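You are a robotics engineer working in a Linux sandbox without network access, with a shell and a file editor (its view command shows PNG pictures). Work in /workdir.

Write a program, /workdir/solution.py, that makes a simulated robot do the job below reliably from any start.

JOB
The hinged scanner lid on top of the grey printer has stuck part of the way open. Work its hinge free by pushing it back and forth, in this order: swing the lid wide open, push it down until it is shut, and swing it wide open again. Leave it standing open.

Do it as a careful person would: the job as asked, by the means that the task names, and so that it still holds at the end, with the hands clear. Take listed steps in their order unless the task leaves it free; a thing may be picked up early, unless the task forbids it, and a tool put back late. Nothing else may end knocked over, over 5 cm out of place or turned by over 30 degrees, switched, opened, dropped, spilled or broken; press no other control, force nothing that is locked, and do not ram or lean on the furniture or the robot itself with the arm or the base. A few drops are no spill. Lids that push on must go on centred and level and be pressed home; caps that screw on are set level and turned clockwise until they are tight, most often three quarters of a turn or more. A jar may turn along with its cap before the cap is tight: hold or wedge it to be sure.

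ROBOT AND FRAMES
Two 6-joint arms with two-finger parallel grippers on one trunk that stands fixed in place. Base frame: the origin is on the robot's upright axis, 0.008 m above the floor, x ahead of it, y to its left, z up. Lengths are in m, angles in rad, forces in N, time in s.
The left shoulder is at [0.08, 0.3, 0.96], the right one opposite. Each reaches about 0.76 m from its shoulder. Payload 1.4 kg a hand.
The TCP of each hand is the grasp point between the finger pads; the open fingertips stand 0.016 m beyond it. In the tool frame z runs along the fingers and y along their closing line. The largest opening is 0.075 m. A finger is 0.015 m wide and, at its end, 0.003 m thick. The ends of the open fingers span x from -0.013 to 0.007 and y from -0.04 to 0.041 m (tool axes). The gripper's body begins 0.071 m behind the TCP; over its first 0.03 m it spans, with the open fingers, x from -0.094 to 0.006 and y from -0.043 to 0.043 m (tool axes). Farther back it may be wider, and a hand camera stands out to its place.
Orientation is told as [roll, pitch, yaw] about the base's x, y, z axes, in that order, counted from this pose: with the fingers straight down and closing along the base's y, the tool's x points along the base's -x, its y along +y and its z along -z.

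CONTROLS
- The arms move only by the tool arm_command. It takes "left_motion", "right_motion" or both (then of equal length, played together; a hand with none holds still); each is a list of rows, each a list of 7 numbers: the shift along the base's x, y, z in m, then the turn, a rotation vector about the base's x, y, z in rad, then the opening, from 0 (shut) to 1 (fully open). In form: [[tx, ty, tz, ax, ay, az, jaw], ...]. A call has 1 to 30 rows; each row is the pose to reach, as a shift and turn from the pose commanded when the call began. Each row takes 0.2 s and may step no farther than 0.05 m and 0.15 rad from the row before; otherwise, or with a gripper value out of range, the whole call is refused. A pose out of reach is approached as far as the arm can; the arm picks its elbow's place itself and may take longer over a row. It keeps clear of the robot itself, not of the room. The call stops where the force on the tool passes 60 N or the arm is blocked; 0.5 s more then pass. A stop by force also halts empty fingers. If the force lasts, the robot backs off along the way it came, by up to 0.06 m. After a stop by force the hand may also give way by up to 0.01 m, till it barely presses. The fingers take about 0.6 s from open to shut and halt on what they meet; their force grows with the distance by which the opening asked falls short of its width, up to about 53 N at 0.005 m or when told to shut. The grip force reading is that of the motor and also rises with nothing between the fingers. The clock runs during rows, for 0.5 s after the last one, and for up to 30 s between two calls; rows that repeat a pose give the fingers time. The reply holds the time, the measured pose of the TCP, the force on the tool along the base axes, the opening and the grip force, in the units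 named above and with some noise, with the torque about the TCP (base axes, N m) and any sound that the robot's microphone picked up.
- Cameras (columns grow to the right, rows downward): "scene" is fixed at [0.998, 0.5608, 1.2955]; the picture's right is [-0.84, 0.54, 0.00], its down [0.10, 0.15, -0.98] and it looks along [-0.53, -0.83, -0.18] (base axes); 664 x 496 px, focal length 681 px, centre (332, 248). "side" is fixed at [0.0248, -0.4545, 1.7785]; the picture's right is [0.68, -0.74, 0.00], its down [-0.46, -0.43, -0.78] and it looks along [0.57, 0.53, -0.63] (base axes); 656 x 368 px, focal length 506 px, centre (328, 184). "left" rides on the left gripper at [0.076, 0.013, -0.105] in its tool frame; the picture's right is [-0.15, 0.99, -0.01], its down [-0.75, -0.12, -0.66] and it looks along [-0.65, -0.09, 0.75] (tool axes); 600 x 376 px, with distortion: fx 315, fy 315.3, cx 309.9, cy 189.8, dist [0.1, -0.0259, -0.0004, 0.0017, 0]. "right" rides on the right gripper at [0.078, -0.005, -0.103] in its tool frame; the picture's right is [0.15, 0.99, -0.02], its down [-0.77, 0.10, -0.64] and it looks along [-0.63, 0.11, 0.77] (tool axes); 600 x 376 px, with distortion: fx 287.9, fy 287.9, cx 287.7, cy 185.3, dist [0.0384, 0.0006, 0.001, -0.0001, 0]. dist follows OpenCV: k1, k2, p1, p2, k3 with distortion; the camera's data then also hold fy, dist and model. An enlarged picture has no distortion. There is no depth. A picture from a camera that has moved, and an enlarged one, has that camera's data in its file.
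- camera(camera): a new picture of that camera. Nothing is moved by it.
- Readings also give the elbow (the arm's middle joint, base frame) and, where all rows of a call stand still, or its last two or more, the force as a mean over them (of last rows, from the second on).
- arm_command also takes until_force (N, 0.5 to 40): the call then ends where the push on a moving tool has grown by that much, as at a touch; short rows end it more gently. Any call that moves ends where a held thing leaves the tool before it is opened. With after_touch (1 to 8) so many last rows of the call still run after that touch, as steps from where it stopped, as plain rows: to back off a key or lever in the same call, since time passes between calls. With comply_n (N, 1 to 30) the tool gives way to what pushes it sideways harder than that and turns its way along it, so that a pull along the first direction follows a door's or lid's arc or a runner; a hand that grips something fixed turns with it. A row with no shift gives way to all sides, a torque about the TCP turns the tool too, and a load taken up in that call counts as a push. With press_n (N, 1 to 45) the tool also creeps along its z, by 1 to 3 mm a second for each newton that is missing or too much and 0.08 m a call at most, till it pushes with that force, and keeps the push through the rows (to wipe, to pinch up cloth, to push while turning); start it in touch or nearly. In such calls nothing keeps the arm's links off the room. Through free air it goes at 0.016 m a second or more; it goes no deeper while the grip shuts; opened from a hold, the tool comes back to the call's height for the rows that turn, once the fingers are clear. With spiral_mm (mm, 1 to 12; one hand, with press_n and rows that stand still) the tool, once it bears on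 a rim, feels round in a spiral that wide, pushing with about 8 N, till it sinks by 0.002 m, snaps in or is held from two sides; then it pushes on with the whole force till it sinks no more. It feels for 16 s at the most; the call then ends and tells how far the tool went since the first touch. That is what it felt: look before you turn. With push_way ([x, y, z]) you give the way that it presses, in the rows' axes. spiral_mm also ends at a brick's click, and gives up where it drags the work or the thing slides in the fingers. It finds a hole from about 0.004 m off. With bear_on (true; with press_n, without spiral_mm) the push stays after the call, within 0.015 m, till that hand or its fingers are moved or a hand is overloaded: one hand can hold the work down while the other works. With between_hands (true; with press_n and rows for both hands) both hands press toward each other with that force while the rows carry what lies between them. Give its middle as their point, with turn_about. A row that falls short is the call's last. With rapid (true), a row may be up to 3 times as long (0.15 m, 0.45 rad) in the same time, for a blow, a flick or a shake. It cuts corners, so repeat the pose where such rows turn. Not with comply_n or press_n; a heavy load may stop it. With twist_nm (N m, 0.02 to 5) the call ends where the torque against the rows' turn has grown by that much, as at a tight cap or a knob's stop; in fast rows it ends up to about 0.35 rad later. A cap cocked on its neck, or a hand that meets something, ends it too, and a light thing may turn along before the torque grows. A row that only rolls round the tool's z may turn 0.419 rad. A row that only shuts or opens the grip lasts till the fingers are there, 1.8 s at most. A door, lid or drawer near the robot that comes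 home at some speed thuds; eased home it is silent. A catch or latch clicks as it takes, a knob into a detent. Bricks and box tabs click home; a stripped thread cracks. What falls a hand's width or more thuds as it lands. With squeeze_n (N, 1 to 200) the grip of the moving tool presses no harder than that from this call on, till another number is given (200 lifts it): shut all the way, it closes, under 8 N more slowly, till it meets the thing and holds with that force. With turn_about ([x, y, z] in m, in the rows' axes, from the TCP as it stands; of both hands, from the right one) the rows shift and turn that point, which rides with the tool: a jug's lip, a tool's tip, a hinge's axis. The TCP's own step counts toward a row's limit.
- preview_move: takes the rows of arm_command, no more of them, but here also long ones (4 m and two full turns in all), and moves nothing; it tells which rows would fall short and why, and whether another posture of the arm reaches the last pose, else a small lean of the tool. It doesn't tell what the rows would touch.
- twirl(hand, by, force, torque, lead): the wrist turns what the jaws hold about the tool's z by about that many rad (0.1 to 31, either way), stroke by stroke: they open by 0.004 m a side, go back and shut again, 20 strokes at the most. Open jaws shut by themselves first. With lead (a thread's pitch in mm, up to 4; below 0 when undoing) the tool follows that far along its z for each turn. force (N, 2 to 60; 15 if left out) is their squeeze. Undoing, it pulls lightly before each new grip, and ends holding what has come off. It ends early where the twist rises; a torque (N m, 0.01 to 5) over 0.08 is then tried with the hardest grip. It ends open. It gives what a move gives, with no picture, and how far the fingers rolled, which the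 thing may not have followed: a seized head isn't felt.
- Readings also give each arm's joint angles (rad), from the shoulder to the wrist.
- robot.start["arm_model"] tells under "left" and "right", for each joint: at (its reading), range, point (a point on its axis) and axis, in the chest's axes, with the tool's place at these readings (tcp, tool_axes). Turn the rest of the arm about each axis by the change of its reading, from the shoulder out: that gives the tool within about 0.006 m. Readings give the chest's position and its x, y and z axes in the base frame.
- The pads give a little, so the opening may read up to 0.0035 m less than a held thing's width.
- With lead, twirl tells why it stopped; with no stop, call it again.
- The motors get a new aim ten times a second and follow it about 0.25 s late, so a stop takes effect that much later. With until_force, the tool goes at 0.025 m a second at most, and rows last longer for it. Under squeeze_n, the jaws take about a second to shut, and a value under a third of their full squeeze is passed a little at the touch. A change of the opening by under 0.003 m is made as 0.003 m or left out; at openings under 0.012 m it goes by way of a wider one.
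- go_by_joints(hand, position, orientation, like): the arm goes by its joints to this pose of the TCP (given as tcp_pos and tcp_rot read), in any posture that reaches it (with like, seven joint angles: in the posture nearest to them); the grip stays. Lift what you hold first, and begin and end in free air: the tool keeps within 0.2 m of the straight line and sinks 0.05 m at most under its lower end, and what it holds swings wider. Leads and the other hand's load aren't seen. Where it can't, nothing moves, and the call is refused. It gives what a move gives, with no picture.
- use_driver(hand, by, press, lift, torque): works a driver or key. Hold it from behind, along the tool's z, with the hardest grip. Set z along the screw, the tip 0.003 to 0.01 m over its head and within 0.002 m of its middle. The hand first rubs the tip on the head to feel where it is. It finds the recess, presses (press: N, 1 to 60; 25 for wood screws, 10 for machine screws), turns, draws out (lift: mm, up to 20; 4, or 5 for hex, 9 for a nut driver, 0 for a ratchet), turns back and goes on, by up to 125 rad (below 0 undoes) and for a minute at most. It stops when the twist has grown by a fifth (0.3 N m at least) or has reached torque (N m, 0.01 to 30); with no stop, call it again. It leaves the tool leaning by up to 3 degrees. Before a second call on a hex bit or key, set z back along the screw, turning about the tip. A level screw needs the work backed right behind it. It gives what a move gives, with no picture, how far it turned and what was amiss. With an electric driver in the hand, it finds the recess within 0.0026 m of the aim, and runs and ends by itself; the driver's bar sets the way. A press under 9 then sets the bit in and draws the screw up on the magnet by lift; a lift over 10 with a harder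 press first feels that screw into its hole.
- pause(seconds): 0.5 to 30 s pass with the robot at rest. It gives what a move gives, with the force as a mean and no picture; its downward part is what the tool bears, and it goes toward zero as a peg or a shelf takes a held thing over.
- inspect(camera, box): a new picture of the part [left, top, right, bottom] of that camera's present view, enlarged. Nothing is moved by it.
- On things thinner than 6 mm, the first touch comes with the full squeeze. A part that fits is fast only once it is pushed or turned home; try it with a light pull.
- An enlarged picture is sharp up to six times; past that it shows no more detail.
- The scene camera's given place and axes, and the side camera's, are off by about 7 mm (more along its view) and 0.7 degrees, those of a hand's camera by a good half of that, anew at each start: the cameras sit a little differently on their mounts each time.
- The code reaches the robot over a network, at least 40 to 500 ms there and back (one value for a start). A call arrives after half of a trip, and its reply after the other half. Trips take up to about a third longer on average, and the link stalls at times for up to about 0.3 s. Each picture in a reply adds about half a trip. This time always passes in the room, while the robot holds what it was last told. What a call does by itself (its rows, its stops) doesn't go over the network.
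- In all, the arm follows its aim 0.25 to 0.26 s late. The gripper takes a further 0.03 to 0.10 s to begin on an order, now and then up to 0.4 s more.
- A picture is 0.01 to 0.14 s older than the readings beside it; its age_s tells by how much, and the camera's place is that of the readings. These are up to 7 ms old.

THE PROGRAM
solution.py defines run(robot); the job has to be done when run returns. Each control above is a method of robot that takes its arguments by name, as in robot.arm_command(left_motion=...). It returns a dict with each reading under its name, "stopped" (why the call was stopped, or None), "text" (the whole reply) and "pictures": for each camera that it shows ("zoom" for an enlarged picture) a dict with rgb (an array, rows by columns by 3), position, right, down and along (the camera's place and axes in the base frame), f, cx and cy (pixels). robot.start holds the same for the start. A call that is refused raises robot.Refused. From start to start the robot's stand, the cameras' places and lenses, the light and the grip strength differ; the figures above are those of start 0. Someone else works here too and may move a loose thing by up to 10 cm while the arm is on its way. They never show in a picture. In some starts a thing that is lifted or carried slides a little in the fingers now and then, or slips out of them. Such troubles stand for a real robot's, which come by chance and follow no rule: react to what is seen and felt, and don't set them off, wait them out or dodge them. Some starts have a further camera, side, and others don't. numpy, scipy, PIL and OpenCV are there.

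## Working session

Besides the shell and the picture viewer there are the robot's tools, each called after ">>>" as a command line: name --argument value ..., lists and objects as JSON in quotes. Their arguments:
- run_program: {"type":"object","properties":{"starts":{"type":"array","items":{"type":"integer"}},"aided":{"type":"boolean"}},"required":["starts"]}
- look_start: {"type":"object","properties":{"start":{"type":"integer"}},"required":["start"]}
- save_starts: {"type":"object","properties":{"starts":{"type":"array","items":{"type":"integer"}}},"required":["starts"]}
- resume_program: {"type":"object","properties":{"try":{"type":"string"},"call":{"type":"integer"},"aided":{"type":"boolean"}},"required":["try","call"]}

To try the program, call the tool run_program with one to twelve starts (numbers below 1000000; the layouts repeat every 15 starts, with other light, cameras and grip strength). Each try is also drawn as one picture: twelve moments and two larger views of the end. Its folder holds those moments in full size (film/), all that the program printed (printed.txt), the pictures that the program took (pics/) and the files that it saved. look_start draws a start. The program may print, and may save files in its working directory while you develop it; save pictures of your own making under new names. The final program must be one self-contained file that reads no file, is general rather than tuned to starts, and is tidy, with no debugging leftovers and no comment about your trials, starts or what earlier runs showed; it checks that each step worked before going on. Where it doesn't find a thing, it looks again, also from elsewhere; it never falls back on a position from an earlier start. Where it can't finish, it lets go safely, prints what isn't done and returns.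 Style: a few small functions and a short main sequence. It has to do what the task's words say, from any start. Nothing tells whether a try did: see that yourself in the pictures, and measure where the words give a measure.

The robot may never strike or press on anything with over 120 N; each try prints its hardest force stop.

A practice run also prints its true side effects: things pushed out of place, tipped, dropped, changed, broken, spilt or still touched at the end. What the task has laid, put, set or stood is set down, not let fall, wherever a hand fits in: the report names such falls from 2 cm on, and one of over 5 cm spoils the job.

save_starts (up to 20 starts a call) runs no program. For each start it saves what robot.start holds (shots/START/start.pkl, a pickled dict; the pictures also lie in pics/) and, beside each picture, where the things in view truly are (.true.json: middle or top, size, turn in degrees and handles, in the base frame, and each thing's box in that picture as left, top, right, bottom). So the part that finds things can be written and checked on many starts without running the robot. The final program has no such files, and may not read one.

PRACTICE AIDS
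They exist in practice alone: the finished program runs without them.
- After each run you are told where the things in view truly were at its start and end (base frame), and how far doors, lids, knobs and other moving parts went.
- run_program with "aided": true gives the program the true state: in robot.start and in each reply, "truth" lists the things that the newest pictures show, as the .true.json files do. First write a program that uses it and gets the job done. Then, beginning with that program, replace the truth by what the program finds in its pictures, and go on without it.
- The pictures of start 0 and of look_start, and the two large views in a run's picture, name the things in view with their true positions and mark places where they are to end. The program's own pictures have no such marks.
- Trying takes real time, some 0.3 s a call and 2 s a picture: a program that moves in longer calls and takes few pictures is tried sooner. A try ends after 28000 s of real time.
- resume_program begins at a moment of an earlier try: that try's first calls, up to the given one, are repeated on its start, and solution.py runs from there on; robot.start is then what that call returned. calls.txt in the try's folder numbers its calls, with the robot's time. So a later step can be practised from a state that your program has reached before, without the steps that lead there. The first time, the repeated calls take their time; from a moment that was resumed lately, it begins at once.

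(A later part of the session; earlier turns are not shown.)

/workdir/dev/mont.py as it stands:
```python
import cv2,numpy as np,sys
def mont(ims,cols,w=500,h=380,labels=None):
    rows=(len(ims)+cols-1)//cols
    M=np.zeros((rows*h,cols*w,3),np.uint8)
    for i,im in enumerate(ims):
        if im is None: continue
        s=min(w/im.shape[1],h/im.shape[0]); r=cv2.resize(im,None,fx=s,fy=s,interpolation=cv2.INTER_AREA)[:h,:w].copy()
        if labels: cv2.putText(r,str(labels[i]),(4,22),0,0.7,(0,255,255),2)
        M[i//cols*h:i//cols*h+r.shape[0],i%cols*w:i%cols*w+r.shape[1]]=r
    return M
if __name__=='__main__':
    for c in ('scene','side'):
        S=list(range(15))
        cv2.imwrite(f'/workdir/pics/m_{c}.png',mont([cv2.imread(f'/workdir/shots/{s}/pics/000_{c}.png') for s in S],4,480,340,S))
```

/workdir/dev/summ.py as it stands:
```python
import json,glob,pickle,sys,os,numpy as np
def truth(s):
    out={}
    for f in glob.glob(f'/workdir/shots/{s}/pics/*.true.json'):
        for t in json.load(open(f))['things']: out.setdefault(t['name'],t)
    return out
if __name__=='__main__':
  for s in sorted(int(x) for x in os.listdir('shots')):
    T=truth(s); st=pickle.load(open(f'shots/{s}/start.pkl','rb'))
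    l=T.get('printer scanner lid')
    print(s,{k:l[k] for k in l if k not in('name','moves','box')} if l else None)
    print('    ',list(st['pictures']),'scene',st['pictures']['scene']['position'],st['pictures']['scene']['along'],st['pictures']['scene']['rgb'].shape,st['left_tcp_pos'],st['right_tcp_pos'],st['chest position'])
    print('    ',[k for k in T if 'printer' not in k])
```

View /workdir/pics/m_scene.png

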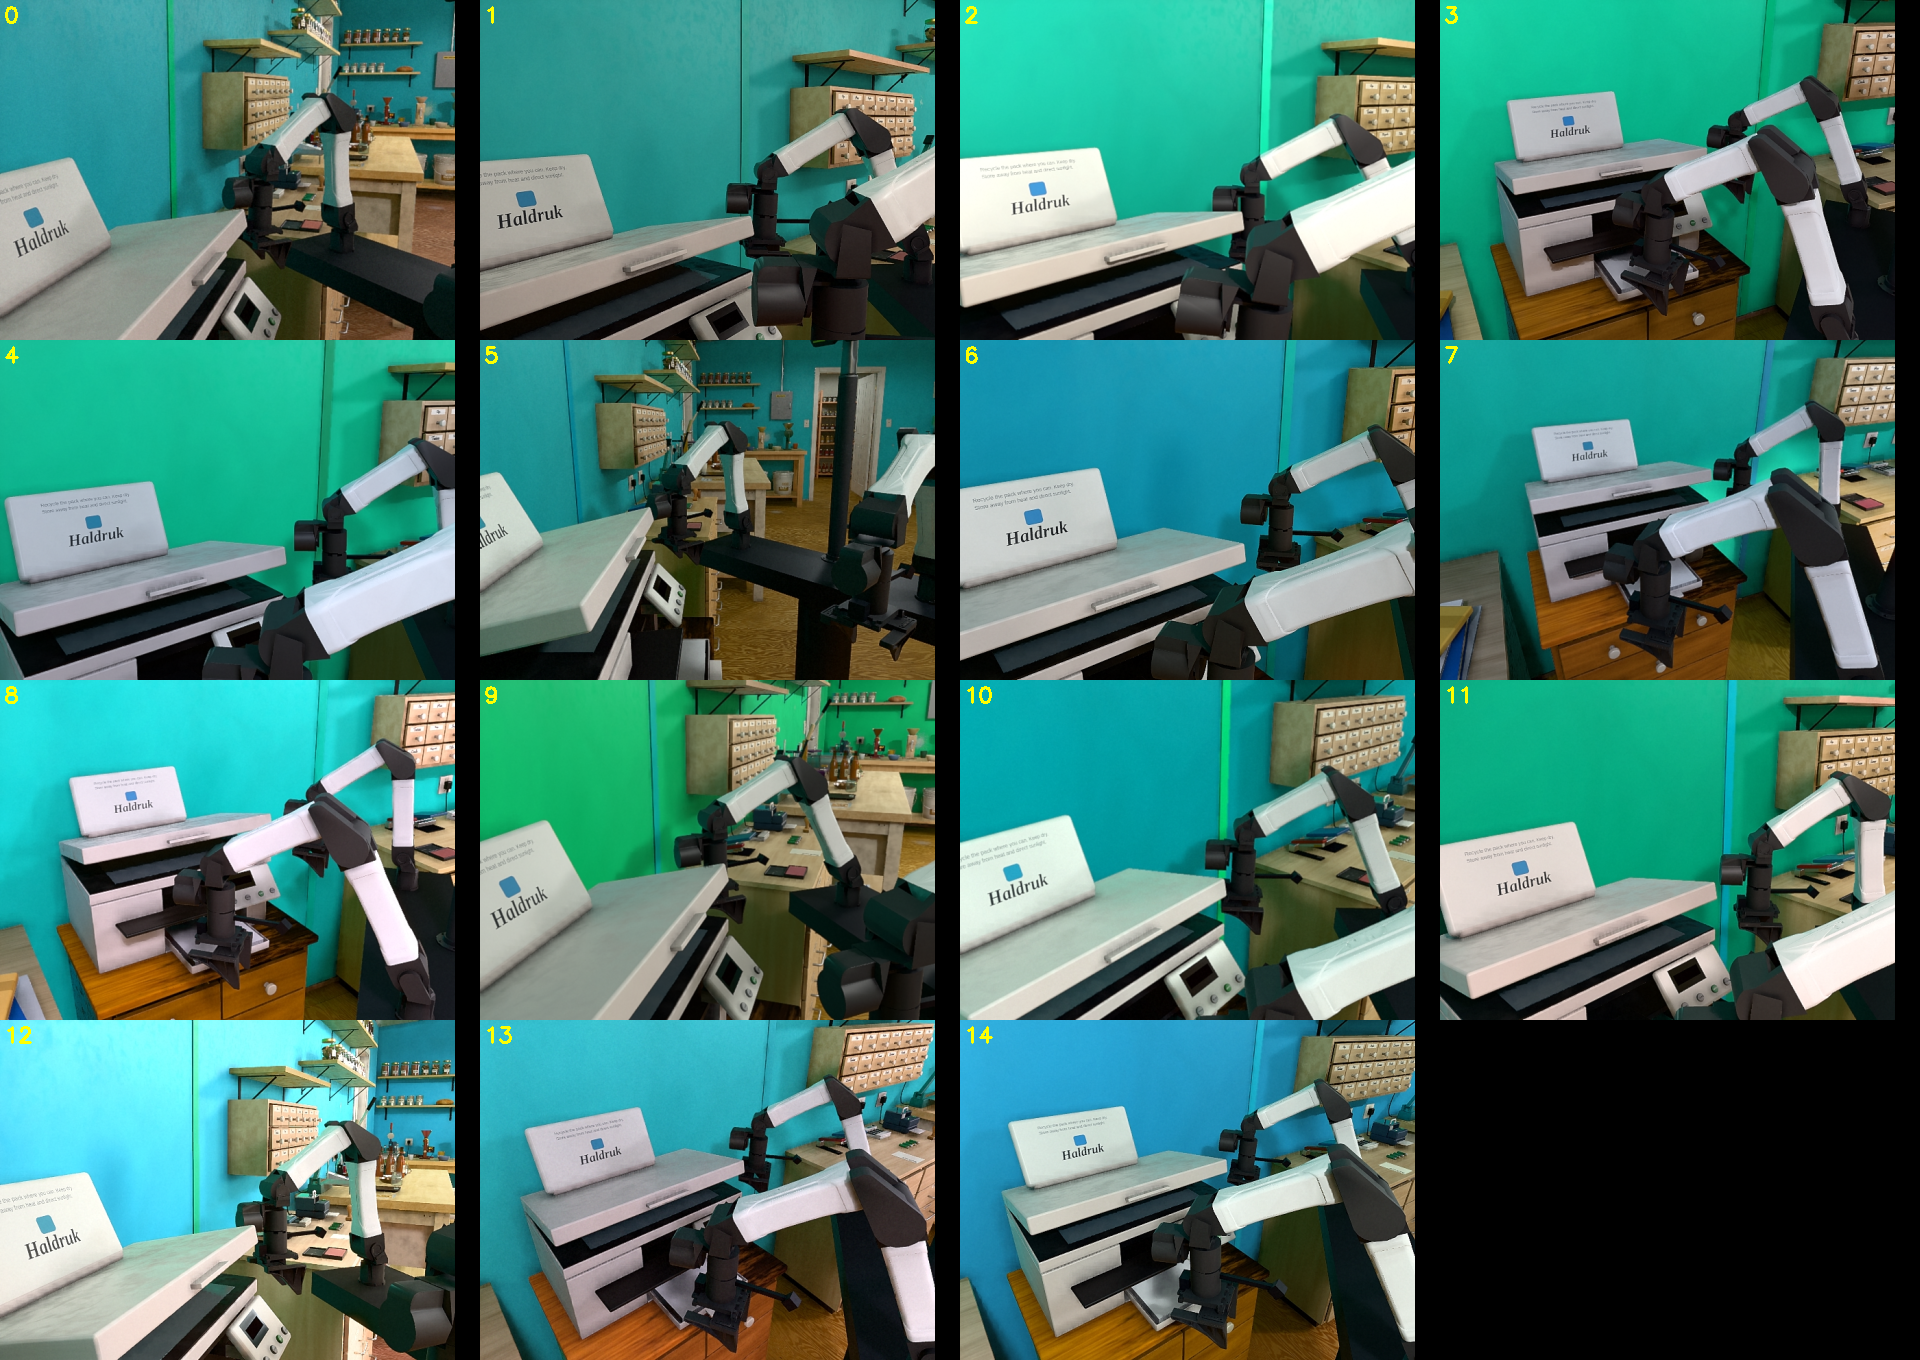

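View /workdir/pics/m_side.png

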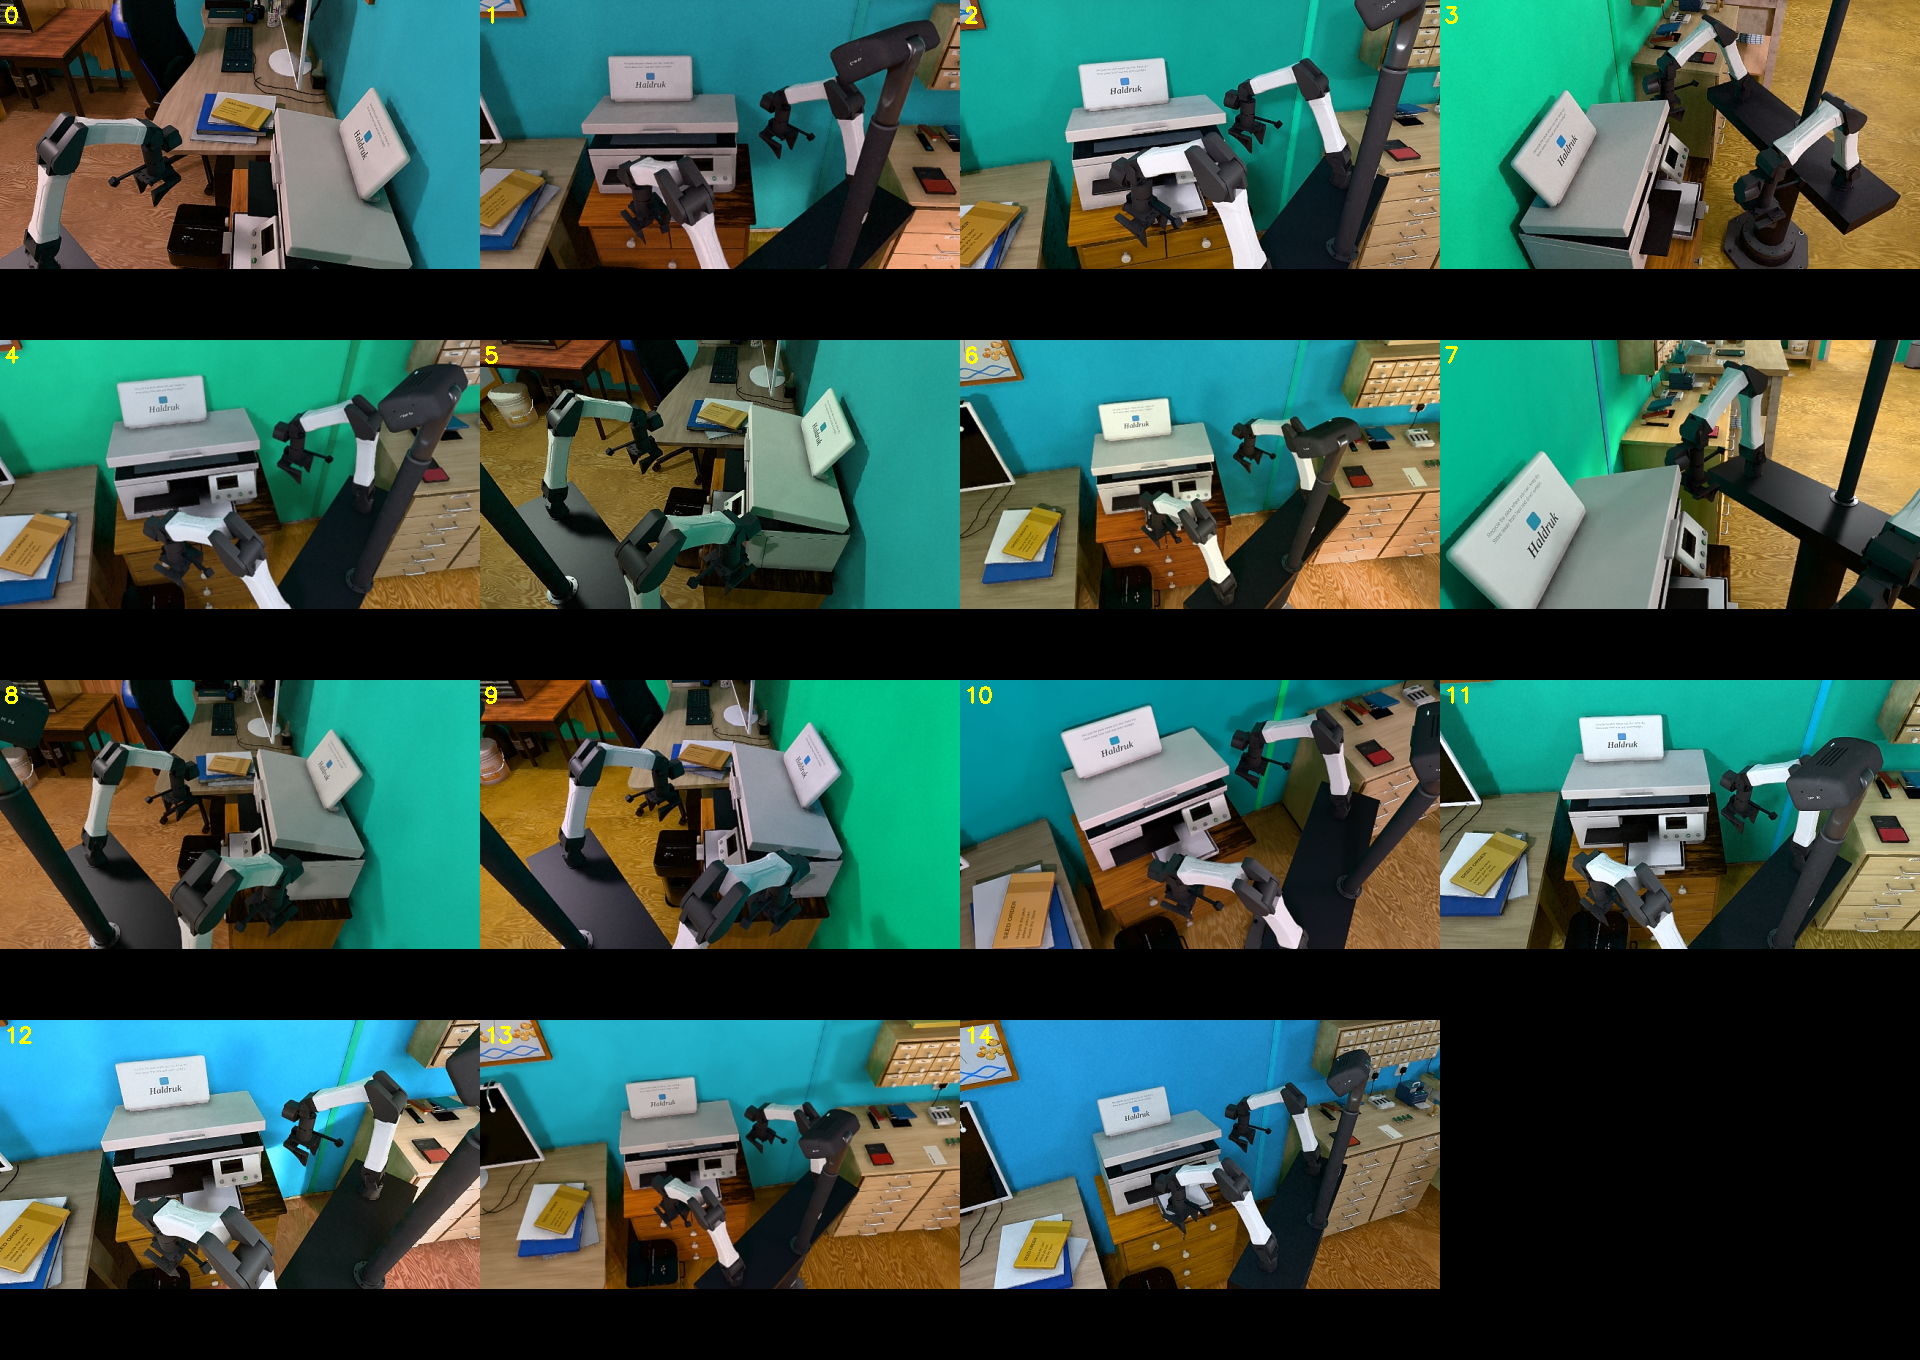

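```bash
cd /workdir; cat > solution.py <<'E'
import numpy as np, pickle
def proj(p,X):
    d=np.array(X)-p['position']; z=d@p['along']
    return np.array([p['cx']+p['f']*(d@p['right'])/z,p['cy']+p['f']*(d@p['down'])/z]),z
def run(robot):
    s=robot.start
    print(s['truth'])
    tr=s['truth']
    things=tr if isinstance(tr,list) else tr['things']
    lid=[t for t in things if t['name']=='printer scanner lid'][0]
    out=[s]
    for c in ('scene','side'):
        if c not in s['pictures']: continue
        p=s['pictures'][c]; H,W=p['rgb'].shape[:2]
        for X,r in ((lid['handles'][0],0.09),(np.array(lid['centre'])-[0,0,0.05],0.36)):
            uv,z=proj(p,X); h=r*p['f']/z
            box=[int(max(0,uv[0]-h)),int(max(0,uv[1]-h*0.75)),int(min(W,uv[0]+h)),int(min(H,uv[1]+h*.75))]
            try:
                r=robot.inspect(camera=c,box=box); out.append(r); print(box,r['text'],{k:(v if k!='rgb' else v.shape) for k,v in r['pictures']['zoom'].items()})
            except robot.Refused as e: print(e)
    pickle.dump(out,open('data.pkl','wb'))
E
```

```text
(no output)
```

>>> run_program --starts '[3,12]' --aided true

```text
start 3: the program ran to its end; ended at 1 s after 4 calls; force stops 0; side effects: none; picture: runs/002_start3/film.png
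truly, at the start (base frame, m): printer scanner lid middle [0.803, -0.052, 1.031], turned to 10.8 degrees (shut 0.0, open 36.0); printer clean button middle [0.464, -0.096, 0.872], slid to -0.0 (shut 0.0, open 0.003); printer copy button middle [0.488, -0.064, 0.872], slid to -0.0 (shut 0.0, open 0.003); printer scan button middle [0.516, -0.029, 0.872], slid to -0.0 (shut 0.0, open 0.003); printer power button middle [0.544, 0.007, 0.872], slid to -0.0 (shut 0.0, open 0.003); dresser top right drawer middle [0.561, -0.086, 0.598], slid to 0.0 (shut 0.0, open 0.304); paper stack middle [0.636, -0.001, 0.754], turned -128.0 degrees; printer paper tray middle [0.645, -0.008, 0.742], slid to 0.0 (shut 0.0, open 0.17); shredder mode dial middle [0.486, 0.376, 0.469], turned to 0.0 degrees (shut 0.0, open 120.0)
truly, at the end (base frame, m): printer scanner lid middle [0.803, -0.052, 1.031], turned to 10.8 degrees (shut 0.0, open 36.0); printer clean button middle [0.464, -0.096, 0.872], slid to -0.0 (shut 0.0, open 0.003); printer copy button middle [0.488, -0.064, 0.872], slid to -0.0 (shut 0.0, open 0.003); printer scan button middle [0.516, -0.029, 0.872], slid to -0.0 (shut 0.0, open 0.003); printer power button middle [0.544, 0.007, 0.872], slid to -0.0 (shut 0.0, open 0.003); dresser top right drawer middle [0.561, -0.086, 0.598], slid to 0.0 (shut 0.0, open 0.304); paper stack middle [0.636, -0.001, 0.754], turned -128.0 degrees; printer paper tray middle [0.645, -0.008, 0.742], slid to 0.0 (shut 0.0, open 0.17); shredder mode dial middle [0.486, 0.376, 0.469], turned to 0.0 degrees (shut 0.0, open 120.0)
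truly, parts that move: printer scanner lid turns from 0 (shut) to 36 (open) degrees: 10.8 at the start, 10.8 to 10.8 on the way, 10.8 at the end; printer clean button slides from 0 (shut) to 3 (open) mm: -0 at the start, -0 to -0 on the way, -0 at the end; printer copy button slides from 0 (shut) to 3 (open) mm: -0 at the start, -0 to -0 on the way, -0 at the end; printer scan button slides from 0 (shut) to 3 (open) mm: -0 at the start, -0 to -0 on the way, -0 at the end; printer power button slides from 0 (shut) to 3 (open) mm: -0 at the start, -0 to -0 on the way, -0 at the end; dresser top right drawer slides from 0 (shut) to 304 (open) mm: 0 at the start, 0 to 0 on the way, 0 at the end; printer paper tray slides from 0 (shut) to 170 (open) mm: 0 at the start, 0 to 0 on the way, 0 at the end; shredder mode dial turns from 0 (shut) to 120 (open) degrees: 0 at the start, 0 to 0 on the way, 0 at the end
 'slides', 'axis': [0.59, -0.45, -0.67], 'now': -0.0, 'shut_open': [0.0, 0.003]}, {'name': 'printer scan button', 'centre': [0.516, -0.029, 0.872], 'handles': [[0.514, -0.027, 0.874]], 'moves': 'slides', 'axis': [0.59, -0.45, -0.67], 'now': -0.0, 'shut_open': [0.0, 0.003]}, {'name': 'printer power button', 'centre': [0.544, 0.007, 0.872], 'handles': [[0.542, 0.008, 0.874]], 'moves': 'slides', 'axis': [0.59, -0.45, -0.67], 'now': -0.0, 'shut_open': [0.0, 0.003]}, {'name': 'dresser top right drawer', 'centre': [0.561, -0.086, 0.598], 'handles': [[0.427, 0.02, 0.617]], 'moves': 'slides', 'axis': [-0.78, 0.62, 0.0], 'now': 0.0, 'shut_open': [0.0, 0.304]}, {'name': 'paper stack', 'centre': [0.636, -0.001, 0.754], 'size': [0.216, 0.279, 0.024], 'yaw': -128.0, 'tilt': 0, 'foot_top_z': [0.742, 0.766]}, {'name': 'printer paper tray', 'centre': [0.645, -0.008, 0.742], 'handles':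 [[0.504, 0.101, 0.752]], 'moves': 'slides', 'axis': [-0.79, 0.61, 0.0], 'now': 0.0, 'shut_open': [0.0, 0.17]}, {'name': 'shredder mode dial', 'centre': [0.486, 0.376, 0.469], 'handles': [[0.486, 0.376, 0.476]], 'moves': 'turns', 'axis': [0.0, 0.0, -1.0], 'pivot': [0.486, 0.376, 0.459], 'now': 0.0, 'shut_open': [0.0, 120.0]}]
[211, 211, 310, 286] 6.61 times; it has an f, cx and cy of its own {'position': array([0.0768, 1.0488, 1.5001]), 'right': array([-0.9168, -0.3993,  0.    ]), 'down': array([-0.1475,  0.3386, -0.9293]), 'along': array([ 0.3711, -0.852 , -0.3693]), 'f': 4506.2, 'cx': 804.9, 'cy': 244.7, 'age_s': 0.118, 'rgb': (496, 664, 3)}
[46, 117, 397, 380] 1.89 times; it has an f, cx and cy of its own {'position': array([0.0768, 1.0488, 1.5001]), 'right': array([-0.9168, -0.3993,  0.    ]), 'down': array([-0.1475,  0.3386, -0.9293]), 'along': array([ 0.3711, -0.852 , -0.3693]), 'f': 1285.0, 'cx': 540.4, 'cy': 247.1, 'age_s': 0.114, 'rgb': (496, 664, 3)}
[250, 184, 330, 245] 6.03 times; it has an f, cx and cy of its own {'position': array([0.9617, 0.7973, 1.835 ]), 'right': array([-0.8799,  0.4751,  0.    ]), 'down': array([ 0.312 ,  0.5777, -0.7543]), 'along': array([-0.3584, -0.6637, -0.6566]), 'f': 3049.8, 'cx': 557.2, 'cy': 0.0, 'age_s': 0.111, 'rgb': (368, 656, 3)}
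[61, 112, 369, 344] 1.59 times; it has an f, cx and cy of its own {'position': array([0.9617, 0.7973, 1.835 ]), 'right': array([-0.8799,  0.4751,  0.    ]), 'down': array([ 0.312 ,  0.5777, -0.7543]), 'along': array([-0.3584, -0.6637, -0.6566]), 'f': 801.9, 'cx': 507.2, 'cy': 114.2, 'age_s': 0.118, 'rgb': (368, 656, 3)}

start 12: the program ran to its end; ended at 1 s after 4 calls; force stops 0; side effects: none; picture: runs/002_start12/film.png
truly, at the start (base frame, m): printer scanner lid middle [0.772, -0.087, 1.03], turned to 13.0 degrees (shut 0.0, open 36.0); printer clean button middle [0.429, -0.106, 0.866], slid to -0.0 (shut 0.0, open 0.003); printer copy button middle [0.456, -0.076, 0.866], slid to -0.0 (shut 0.0, open 0.003); printer scan button middle [0.486, -0.043, 0.866], slid to -0.0 (shut 0.0, open 0.003); printer power button middle [0.516, -0.009, 0.866], slid to -0.0 (shut 0.0, open 0.003); paper stack middle [0.607, -0.024, 0.747], turned -132.0 degrees; dresser top right drawer middle [0.527, -0.103, 0.592], slid to 0.0 (shut 0.0, open 0.304); printer paper tray middle [0.616, -0.031, 0.735], slid to 0.0 (shut 0.0, open 0.17); shredder mode dial middle [0.483, 0.363, 0.463], turned to 0.0 degrees (shut 0.0, open 120.0)
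truly, at the end (base frame, m): printer scanner lid middle [0.772, -0.087, 1.03], turned to 13.0 degrees (shut 0.0, open 36.0); printer clean button middle [0.429, -0.106, 0.866], slid to -0.0 (shut 0.0, open 0.003); printer copy button middle [0.456, -0.076, 0.866], slid to -0.0 (shut 0.0, open 0.003); printer scan button middle [0.486, -0.043, 0.866], slid to -0.0 (shut 0.0, open 0.003); printer power button middle [0.516, -0.009, 0.866], slid to -0.0 (shut 0.0, open 0.003); paper stack middle [0.607, -0.024, 0.747], turned -132.0 degrees; dresser top right drawer middle [0.527, -0.103, 0.592], slid to 0.0 (shut 0.0, open 0.304); printer paper tray middle [0.616, -0.031, 0.735], slid to 0.0 (shut 0.0, open 0.17); shredder mode dial middle [0.483, 0.363, 0.463], turned to 0.0 degrees (shut 0.0, open 120.0)
truly, parts that move: printer scanner lid turns from 0 (shut) to 36 (open) degrees: 13 at the start, 13 to 13 on the way, 13 at the end; printer clean button slides from 0 (shut) to 3 (open) mm: -0 at the start, -0 to -0 on the way, -0 at the end; printer copy button slides from 0 (shut) to 3 (open) mm: -0 at the start, -0 to -0 on the way, -0 at the end; printer scan button slides from 0 (shut) to 3 (open) mm: -0 at the start, -0 to -0 on the way, -0 at the end; printer power button slides from 0 (shut) to 3 (open) mm: -0 at the start, -0 to -0 on the way, -0 at the end; dresser top right drawer slides from 0 (shut) to 304 (open) mm: 0 at the start, 0 to 0 on the way, 0 at the end; printer paper tray slides from 0 (shut) to 170 (open) mm: 0 at the start, 0 to 0 on the way, 0 at the end; shredder mode dial turns from 0 (shut) to 120 (open) degrees: 0 at the start, 0 to 0 on the way, 0 at the end
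slides', 'axis': [0.55, -0.49, -0.67], 'now': -0.0, 'shut_open': [0.0, 0.003]}, {'name': 'printer scan button', 'centre': [0.486, -0.043, 0.866], 'handles': [[0.484, -0.041, 0.868]], 'moves': 'slides', 'axis': [0.55, -0.49, -0.67], 'now': -0.0, 'shut_open': [0.0, 0.003]}, {'name': 'printer power button', 'centre': [0.516, -0.009, 0.866], 'handles': [[0.514, -0.008, 0.868]], 'moves': 'slides', 'axis': [0.55, -0.49, -0.67], 'now': -0.0, 'shut_open': [0.0, 0.003]}, {'name': 'paper stack', 'centre': [0.607, -0.024, 0.747], 'size': [0.216, 0.279, 0.024], 'yaw': -132.0, 'tilt': 0, 'foot_top_z': [0.735, 0.759]}, {'name': 'dresser top right drawer', 'centre': [0.527, -0.103, 0.592], 'handles': [[0.4, 0.012, 0.611]], 'moves': 'slides', 'axis': [-0.74, 0.67, 0.0], 'now': 0.0, 'shut_open': [0.0, 0.304]}, {'name': 'printer paper tray', 'centre': [0.616, -0.031, 0.735], 'handles': [[0.483, 0.087, 0.746]], 'moves': 'slides', 'axis': [-0.75, 0.67, 0.0], 'now': 0.0, 'shut_open': [0.0, 0.17]}, {'name': 'shredder mode dial', 'centre': [0.483, 0.363, 0.463], 'handles': [[0.483, 0.363, 0.469]], 'moves': 'turns', 'axis': [0.0, 0.0, -1.0], 'pivot': [0.483, 0.363, 0.452], 'now': 0.0, 'shut_open': [0.0, 120.0]}]
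[216, 307, 389, 438] 3.79 times; it has an f, cx and cy of its own {'position': array([0.8654, 0.6668, 1.2662]), 'right': array([-0.9232,  0.3844,  0.    ]), 'down': array([ 0.0487,  0.117 , -0.9919]), 'along': array([-0.3813, -0.9157, -0.1267]), 'f': 2579.9, 'cx': 443.7, 'cy': -223.4, 'age_s': 0.091, 'rgb': (496, 664, 3)}
[0, 177, 471, 496] 1.41 times; it has an f, cx and cy of its own {'position': array([0.8654, 0.6668, 1.2662]), 'right': array([-0.9232,  0.3844,  0.    ]), 'down': array([ 0.0487,  0.117 , -0.9919]), 'along': array([-0.3813, -0.9157, -0.1267]), 'f': 960.6, 'cx': 468.0, 'cy': 146.4, 'age_s': 0.084, 'rgb': (496, 664, 3)}
[219, 134, 292, 189] 6.69 times; it has an f, cx and cy of its own {'position': array([0.0612, 0.4809, 1.7043]), 'right': array([-0.7989, -0.6014,  0.    ]), 'down': array([-0.4331,  0.5753, -0.6939]), 'along': array([ 0.4173, -0.5544, -0.7201]), 'f': 2602.1, 'cx': 813.1, 'cy': 334.5, 'age_s': 0.076, 'rgb': (368, 656, 3)}
[126, 46, 373, 231] 1.99 times; it has an f, cx and cy of its own {'position': array([0.0612, 0.4809, 1.7043]), 'right': array([-0.7989, -0.6014,  0.    ]), 'down': array([-0.4331,  0.5753, -0.6939]), 'along': array([ 0.4173, -0.5544, -0.7201]), 'f': 773.6, 'cx': 484.2, 'cy': 274.5, 'age_s': 0.069, 'rgb': (368, 656, 3)}
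```

```bash
cd /workdir; ls -R runs | head -70; cat runs/002_start3/calls.txt; python3 - <<'E'
import sys; sys.path.insert(0,'dev')
from mont import *
import glob
fs=sorted(glob.glob('runs/002_start3/pics/*zoom.png'))+sorted(glob.glob('runs/002_start12/pics/*zoom.png'))
print(fs)
cv2.imwrite('pics/z1.png',mont([cv2.imread(f) for f in fs],3,664,496,range(8)))
E
```

```text
runs:
002_start12
002_start3

runs/002_start12:
calls.txt
data.pkl
film
film.png
pics
printed.txt
solution.py

runs/002_start12/film:
00_0s.png
01_0s.png
02_0s.png
03_0s.png
04_0s.png
05_0s.png
06_1s.png
07_1s.png
08_1s.png
09_1s.png
10_1s.png
11_1s.png

runs/002_start12/pics:
000_left.json
000_left.png
000_right.json
000_right.png
000_scene.json
000_scene.png
000_side.json
000_side.png
001_zoom.json
001_zoom.png
002_zoom.json
002_zoom.png
003_zoom.json
003_zoom.png
004_zoom.json
004_zoom.png

runs/002_start3:
calls.txt
data.pkl
film
film.png
pics
printed.txt
solution.py

runs/002_start3/film:
00_0s.png
01_0s.png
02_0s.png
03_0s.png
04_0s.png
05_0s.png
06_1s.png
07_1s.png
08_1s.png
09_1s.png
10_1s.png
11_1s.png

runs/002_start3/pics:
000_left.json
1 0.1 s inspect
2 0.2 s inspect
3 0.3 s inspect
4 0.5 s inspect
['runs/002_start3/pics/001_zoom.png', 'runs/002_start3/pics/002_zoom.png', 'runs/002_start3/pics/003_zoom.png', 'runs/002_start3/pics/004_zoom.png', 'runs/002_start12/pics/001_zoom.png', 'runs/002_start12/pics/002_zoom.png', 'runs/002_start12/pics/003_zoom.png', 'runs/002_start12/pics/004_zoom.png']
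```

View /workdir/pics/z1.png

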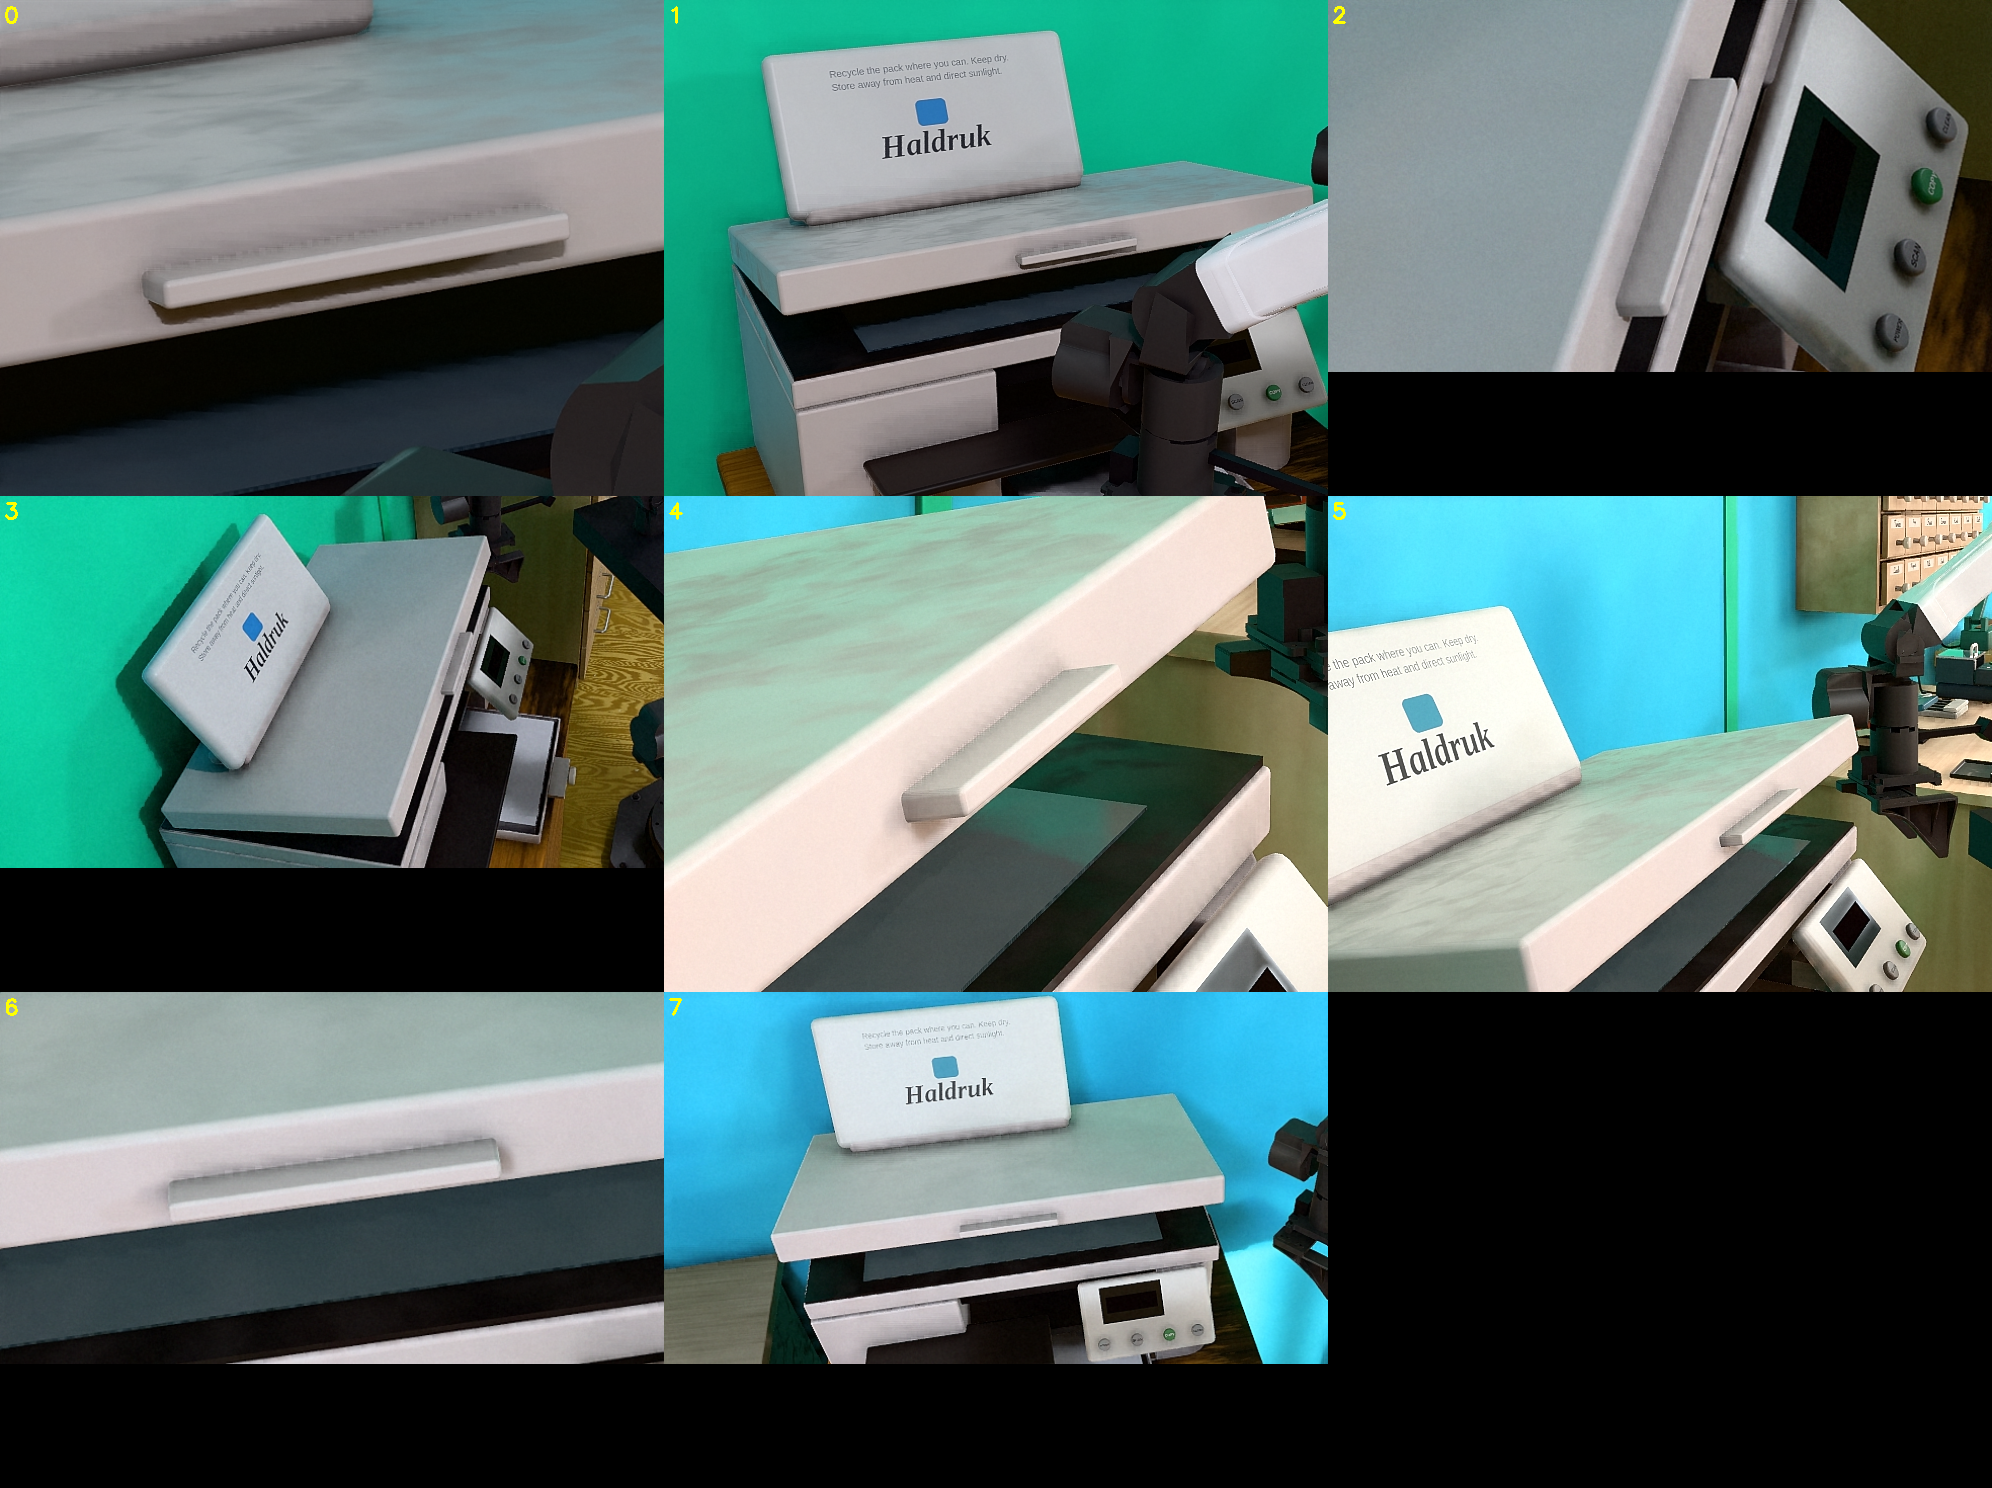

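```bash
cd /workdir; cat > dev/common.py <<'E'
import numpy as np,pickle,json,glob,cv2,sys
sys.path.insert(0,'/workdir/dev'); sys.path.insert(0,'/workdir')
from summ import truth
from mont import mont
np.set_printoptions(precision=4,suppress=True,linewidth=170)
def lid_pose(l):
    P=np.array(l['pivot']); d=np.array(l['handles'][0])-P
    yaw=np.arctan2(-d[0],d[1])
    return P,yaw,np.radians(l['now'])
def true_pose(s): return lid_pose(truth(s)['printer scanner lid'])
def Rz(a): return np.array([[np.cos(a),-np.sin(a),0],[np.sin(a),np.cos(a),0],[0,0,1]])
def Rx(a): return np.array([[1,0,0],[0,np.cos(a),-np.sin(a)],[0,np.sin(a),np.cos(a)]])
def start(s): return pickle.load(open(f'/workdir/shots/{s}/start.pkl','rb'))
def ray(p,uv):
    d=p['along']+p['right']*(uv[0]-p['cx'])/p['f']+p['down']*(uv[1]-p['cy'])/p['f']
    return p['position'],d/np.linalg.norm(d)
def tri(rs):
    A=sum(np.eye(3)-np.outer(d,d) for o,d in rs); b=sum((np.eye(3)-np.outer(d,d))@o for o,d in rs)
    return np.linalg.solve(A,b)
E
cat > dev/tri.py <<'E'
from common import *
from scipy.optimize import least_squares
from scipy.spatial.transform import Rotation as Rot
for s in range(15):
    P,yaw,a=true_pose(s); T=truth(s); R=Rz(yaw)
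    l=T['printer scanner lid']
    print(s,round(np.degrees(yaw),1),'h',Rx(a).T@R.T@(l['handles'][0]-P),'pw',R.T@(T['printer power button']['centre']-P),'cl',R.T@(T['printer clean button']['centre']-P),'L',R.T@([.08,.3,.96]-P),'R',R.T@([.08,-.3,.96]-P))
d3=pickle.load(open('runs/002_start3/data.pkl','rb')); d12=pickle.load(open('runs/002_start12/data.pkl','rb'))
pics=[d['pictures']['zoom'] for d in d3[1:]+d12[1:]]; st=[3]*4+[12]*4; cam=[0,0,1,1,2,2,3,3]
obs={ # name:(lid?,{img:(x,y)})
'lidFLT':(1,{1:(779,274),3:(389,821),5:(1521,941),7:(772,1236)}),
'lidFLB':(1,{1:(784,316),3:(400,836),7:(778,1262)}),
'lidBLT':(1,{1:(729,228),3:(162,801),7:(812,1135)}),
'lidFRT':(1,{1:(1312,186),3:(487,537),5:(1850,715),7:(1224,1175)}),
'lidFRB':(1,{3:(491,556),4:(1277,562),5:(1858,750),7:(1224,1201)}),
'lidBRT':(1,{1:(1181,162),3:(320,545),5:(1603,751),7:(1175,1094)}),
'bodyFLT':(0,{1:(794,381),7:(804,1304)}),
'bodyFLB':(0,{1:(797,409),7:(807,1317)}),
'bodyFRT':(0,{4:(1269,766),5:(1855,826),7:(1218,1245)}),
'bodyFRB':(0,{4:(1271,831),5:(1856,850),7:(1218,1259)}),
'blackFRT':(0,{4:(1263,755),5:(1853,821),7:(1216,1241)}),
'supTL':(1,{1:(761,55),3:(140,675),7:(810,1018)}),
'supTR':(1,{1:(1059,29),3:(263,512),5:(1508,604),7:(1057,994)}),
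'supBR':(1,{1:(1084,176),3:(331,607),5:(1582,768),7:(1071,1118)}),
'supBL':(1,{1:(792,215),3:(240,771),7:(838,1145)}),
'tabLoT':(1,{0:(165,285),2:(1664,311),4:(966,795),6:(172,1209)}),
'tabRoT':(1,{0:(568,214),2:(1733,79),4:(1117,667),6:(500,1160)}),
'tabLoB':(1,{0:(167,309),4:(968,818),6:(172,1222)}),
'tabRoB':(1,{0:(568,237),4:(1119,686),6:(500,1174)}),
'tabLiT':(1,{0:(143,272),2:(1616,305),4:(902,796),6:(168,1183)}),
'tabRiT':(1,{2:(1689,79),4:(1070,667),6:(496,1138)}),
'glassFL':(0,{1:(866,352),7:(863,1282)}),
'glassFR':(0,{4:(1147,805),5:(1809,840),7:(1162,1240)}),
'panTL':(0,{2:(1718,268),3:(467,678),5:(1793,934),7:(1078,1283)}),
'panTR':(0,{3:(494,607),5:(1857,857),4:(1282,850),7:(1206,1266)}),
'panBL':(0,{3:(515,721),7:(1088,1362)}),
'panBR':(0,{2:(1970,120),3:(535,643),5:(1928,940),7:(1216,1342)}),
'scrTL':(0,{2:(1765,232),5:(1819,923),7:(1099,1288)}),
'scrTR':(0,{2:(1805,85),5:(1849,885),7:(1161,1279),4:(1247,929)}),
'scrBL':(0,{2:(1846,292),5:(1857,966),7:(1103,1322)}),
'scrBR':(0,{2:(1880,155),5:(1884,921),7:(1165,1314)}),
'copy':(0,{1:(1273,392),2:(1927,185),5:(1903,948),7:(1169,1334)}),
'power':(0,{2:(1892,332),7:(1104,1344)}),
'logo':(1,{1:(931,112),3:(252,627),5:(1422,711),7:(945,1067)}),
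}
def px(i,xy):
    sc=min(664/pics[i]['rgb'].shape[1],496/pics[i]['rgb'].shape[0])
    return (np.array(xy)-[i%3*664,i//3*496])/sc
poses={s:true_pose(s) for s in (3,12)}
def toloc(i,lid,o,d):
    P,yaw,a=poses[st[i]]; R=Rz(yaw)@(Rx(a) if lid else np.eye(3)); return R.T@(o-P),R.T@d
X0=np.array([tri([toloc(i,l,*ray(pics[i],px(i,xy))) for i,xy in o.items()]) for l,o in obs.values()])
names=list(obs)
P,yaw,a=poses[3]; T=truth(3)
known={'copy':Rz(yaw).T@(T['printer copy button']['handles'][0]-P),'power':Rz(yaw).T@(T['printer power button']['handles'][0]-P)}
def res(x):
    X=x[24:].reshape(-1,3); C=x[:24].reshape(4,6); r=[]
    for k,(l,o) in enumerate(obs.values()):
        for i,xy in o.items():
            P,yaw,a=poses[st[i]]; R=Rz(yaw)@(Rx(a) if l else np.eye(3)); p=pics[i]; c=C[cam[i]]
            d=Rot.from_rotvec(c[3:]).apply(R@X[k]+P-p['position']-c[:3]); z=d@p['along']
            r+=list((np.array([p['cx']+p['f']*d@p['right']/z,p['cy']+p['f']*d@p['down']/z])-px(i,xy))/1.5)
    D=dict(zip(names,X))
    for n in known: r+=list((D[n]-known[n])/0.001)
    for a,b in(('lidFLT','lidFRT'),('lidBLT','lidBRT'),('bodyFLT','bodyFRT'),('tabLoT','tabRoT')): r+=list((D[a]*[-1,1,1]-D[b])/0.001)
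    r+=list(C[:,:3].ravel()/0.007)+list(C[:,3:].ravel()/0.01)
    return np.array(r)
o=least_squares(res,np.r_[np.zeros(24),X0.ravel()],loss='soft_l1')
print(o.x[:24].reshape(4,6),np.sqrt(np.mean(o.fun**2)))
for n,x in zip(names,o.x[24:].reshape(-1,3)): print(n,x)
E
python3 dev/tri.py
```

```text
0 41.8 h [-0.      0.3187  0.0141] pw [-0.0998  0.3713 -0.096 ] cl [-0.2301  0.3712 -0.096 ] L [-0.2214  0.9219  0.008 ] R [-0.6217  0.475   0.008 ]
1 49.6 h [0.     0.3187 0.0151] pw [-0.0992  0.3712 -0.096 ] cl [-0.2297  0.3718 -0.096 ] L [-0.2155  0.875   0.003 ] R [-0.6724  0.4861  0.003 ]Traceback (most recent call last):
  File "/workdir/dev/tri.py", line 7, in <module>
    print(s,round(np.degrees(yaw),1),'h',Rx(a).T@R.T@(l['handles'][0]-P),'pw',R.T@(T['printer power button']['centre']-P),'cl',R.T@(T['printer clean button']['centre']-P),'L',R.T@([.08,.3,.96]-P),'R',R.T@([.08,-.3,.96]-P))
                                                                                                                                    ~^^^^^^^^^^^^^^^^^^^^^^^^
KeyError: 'printer clean button'
```

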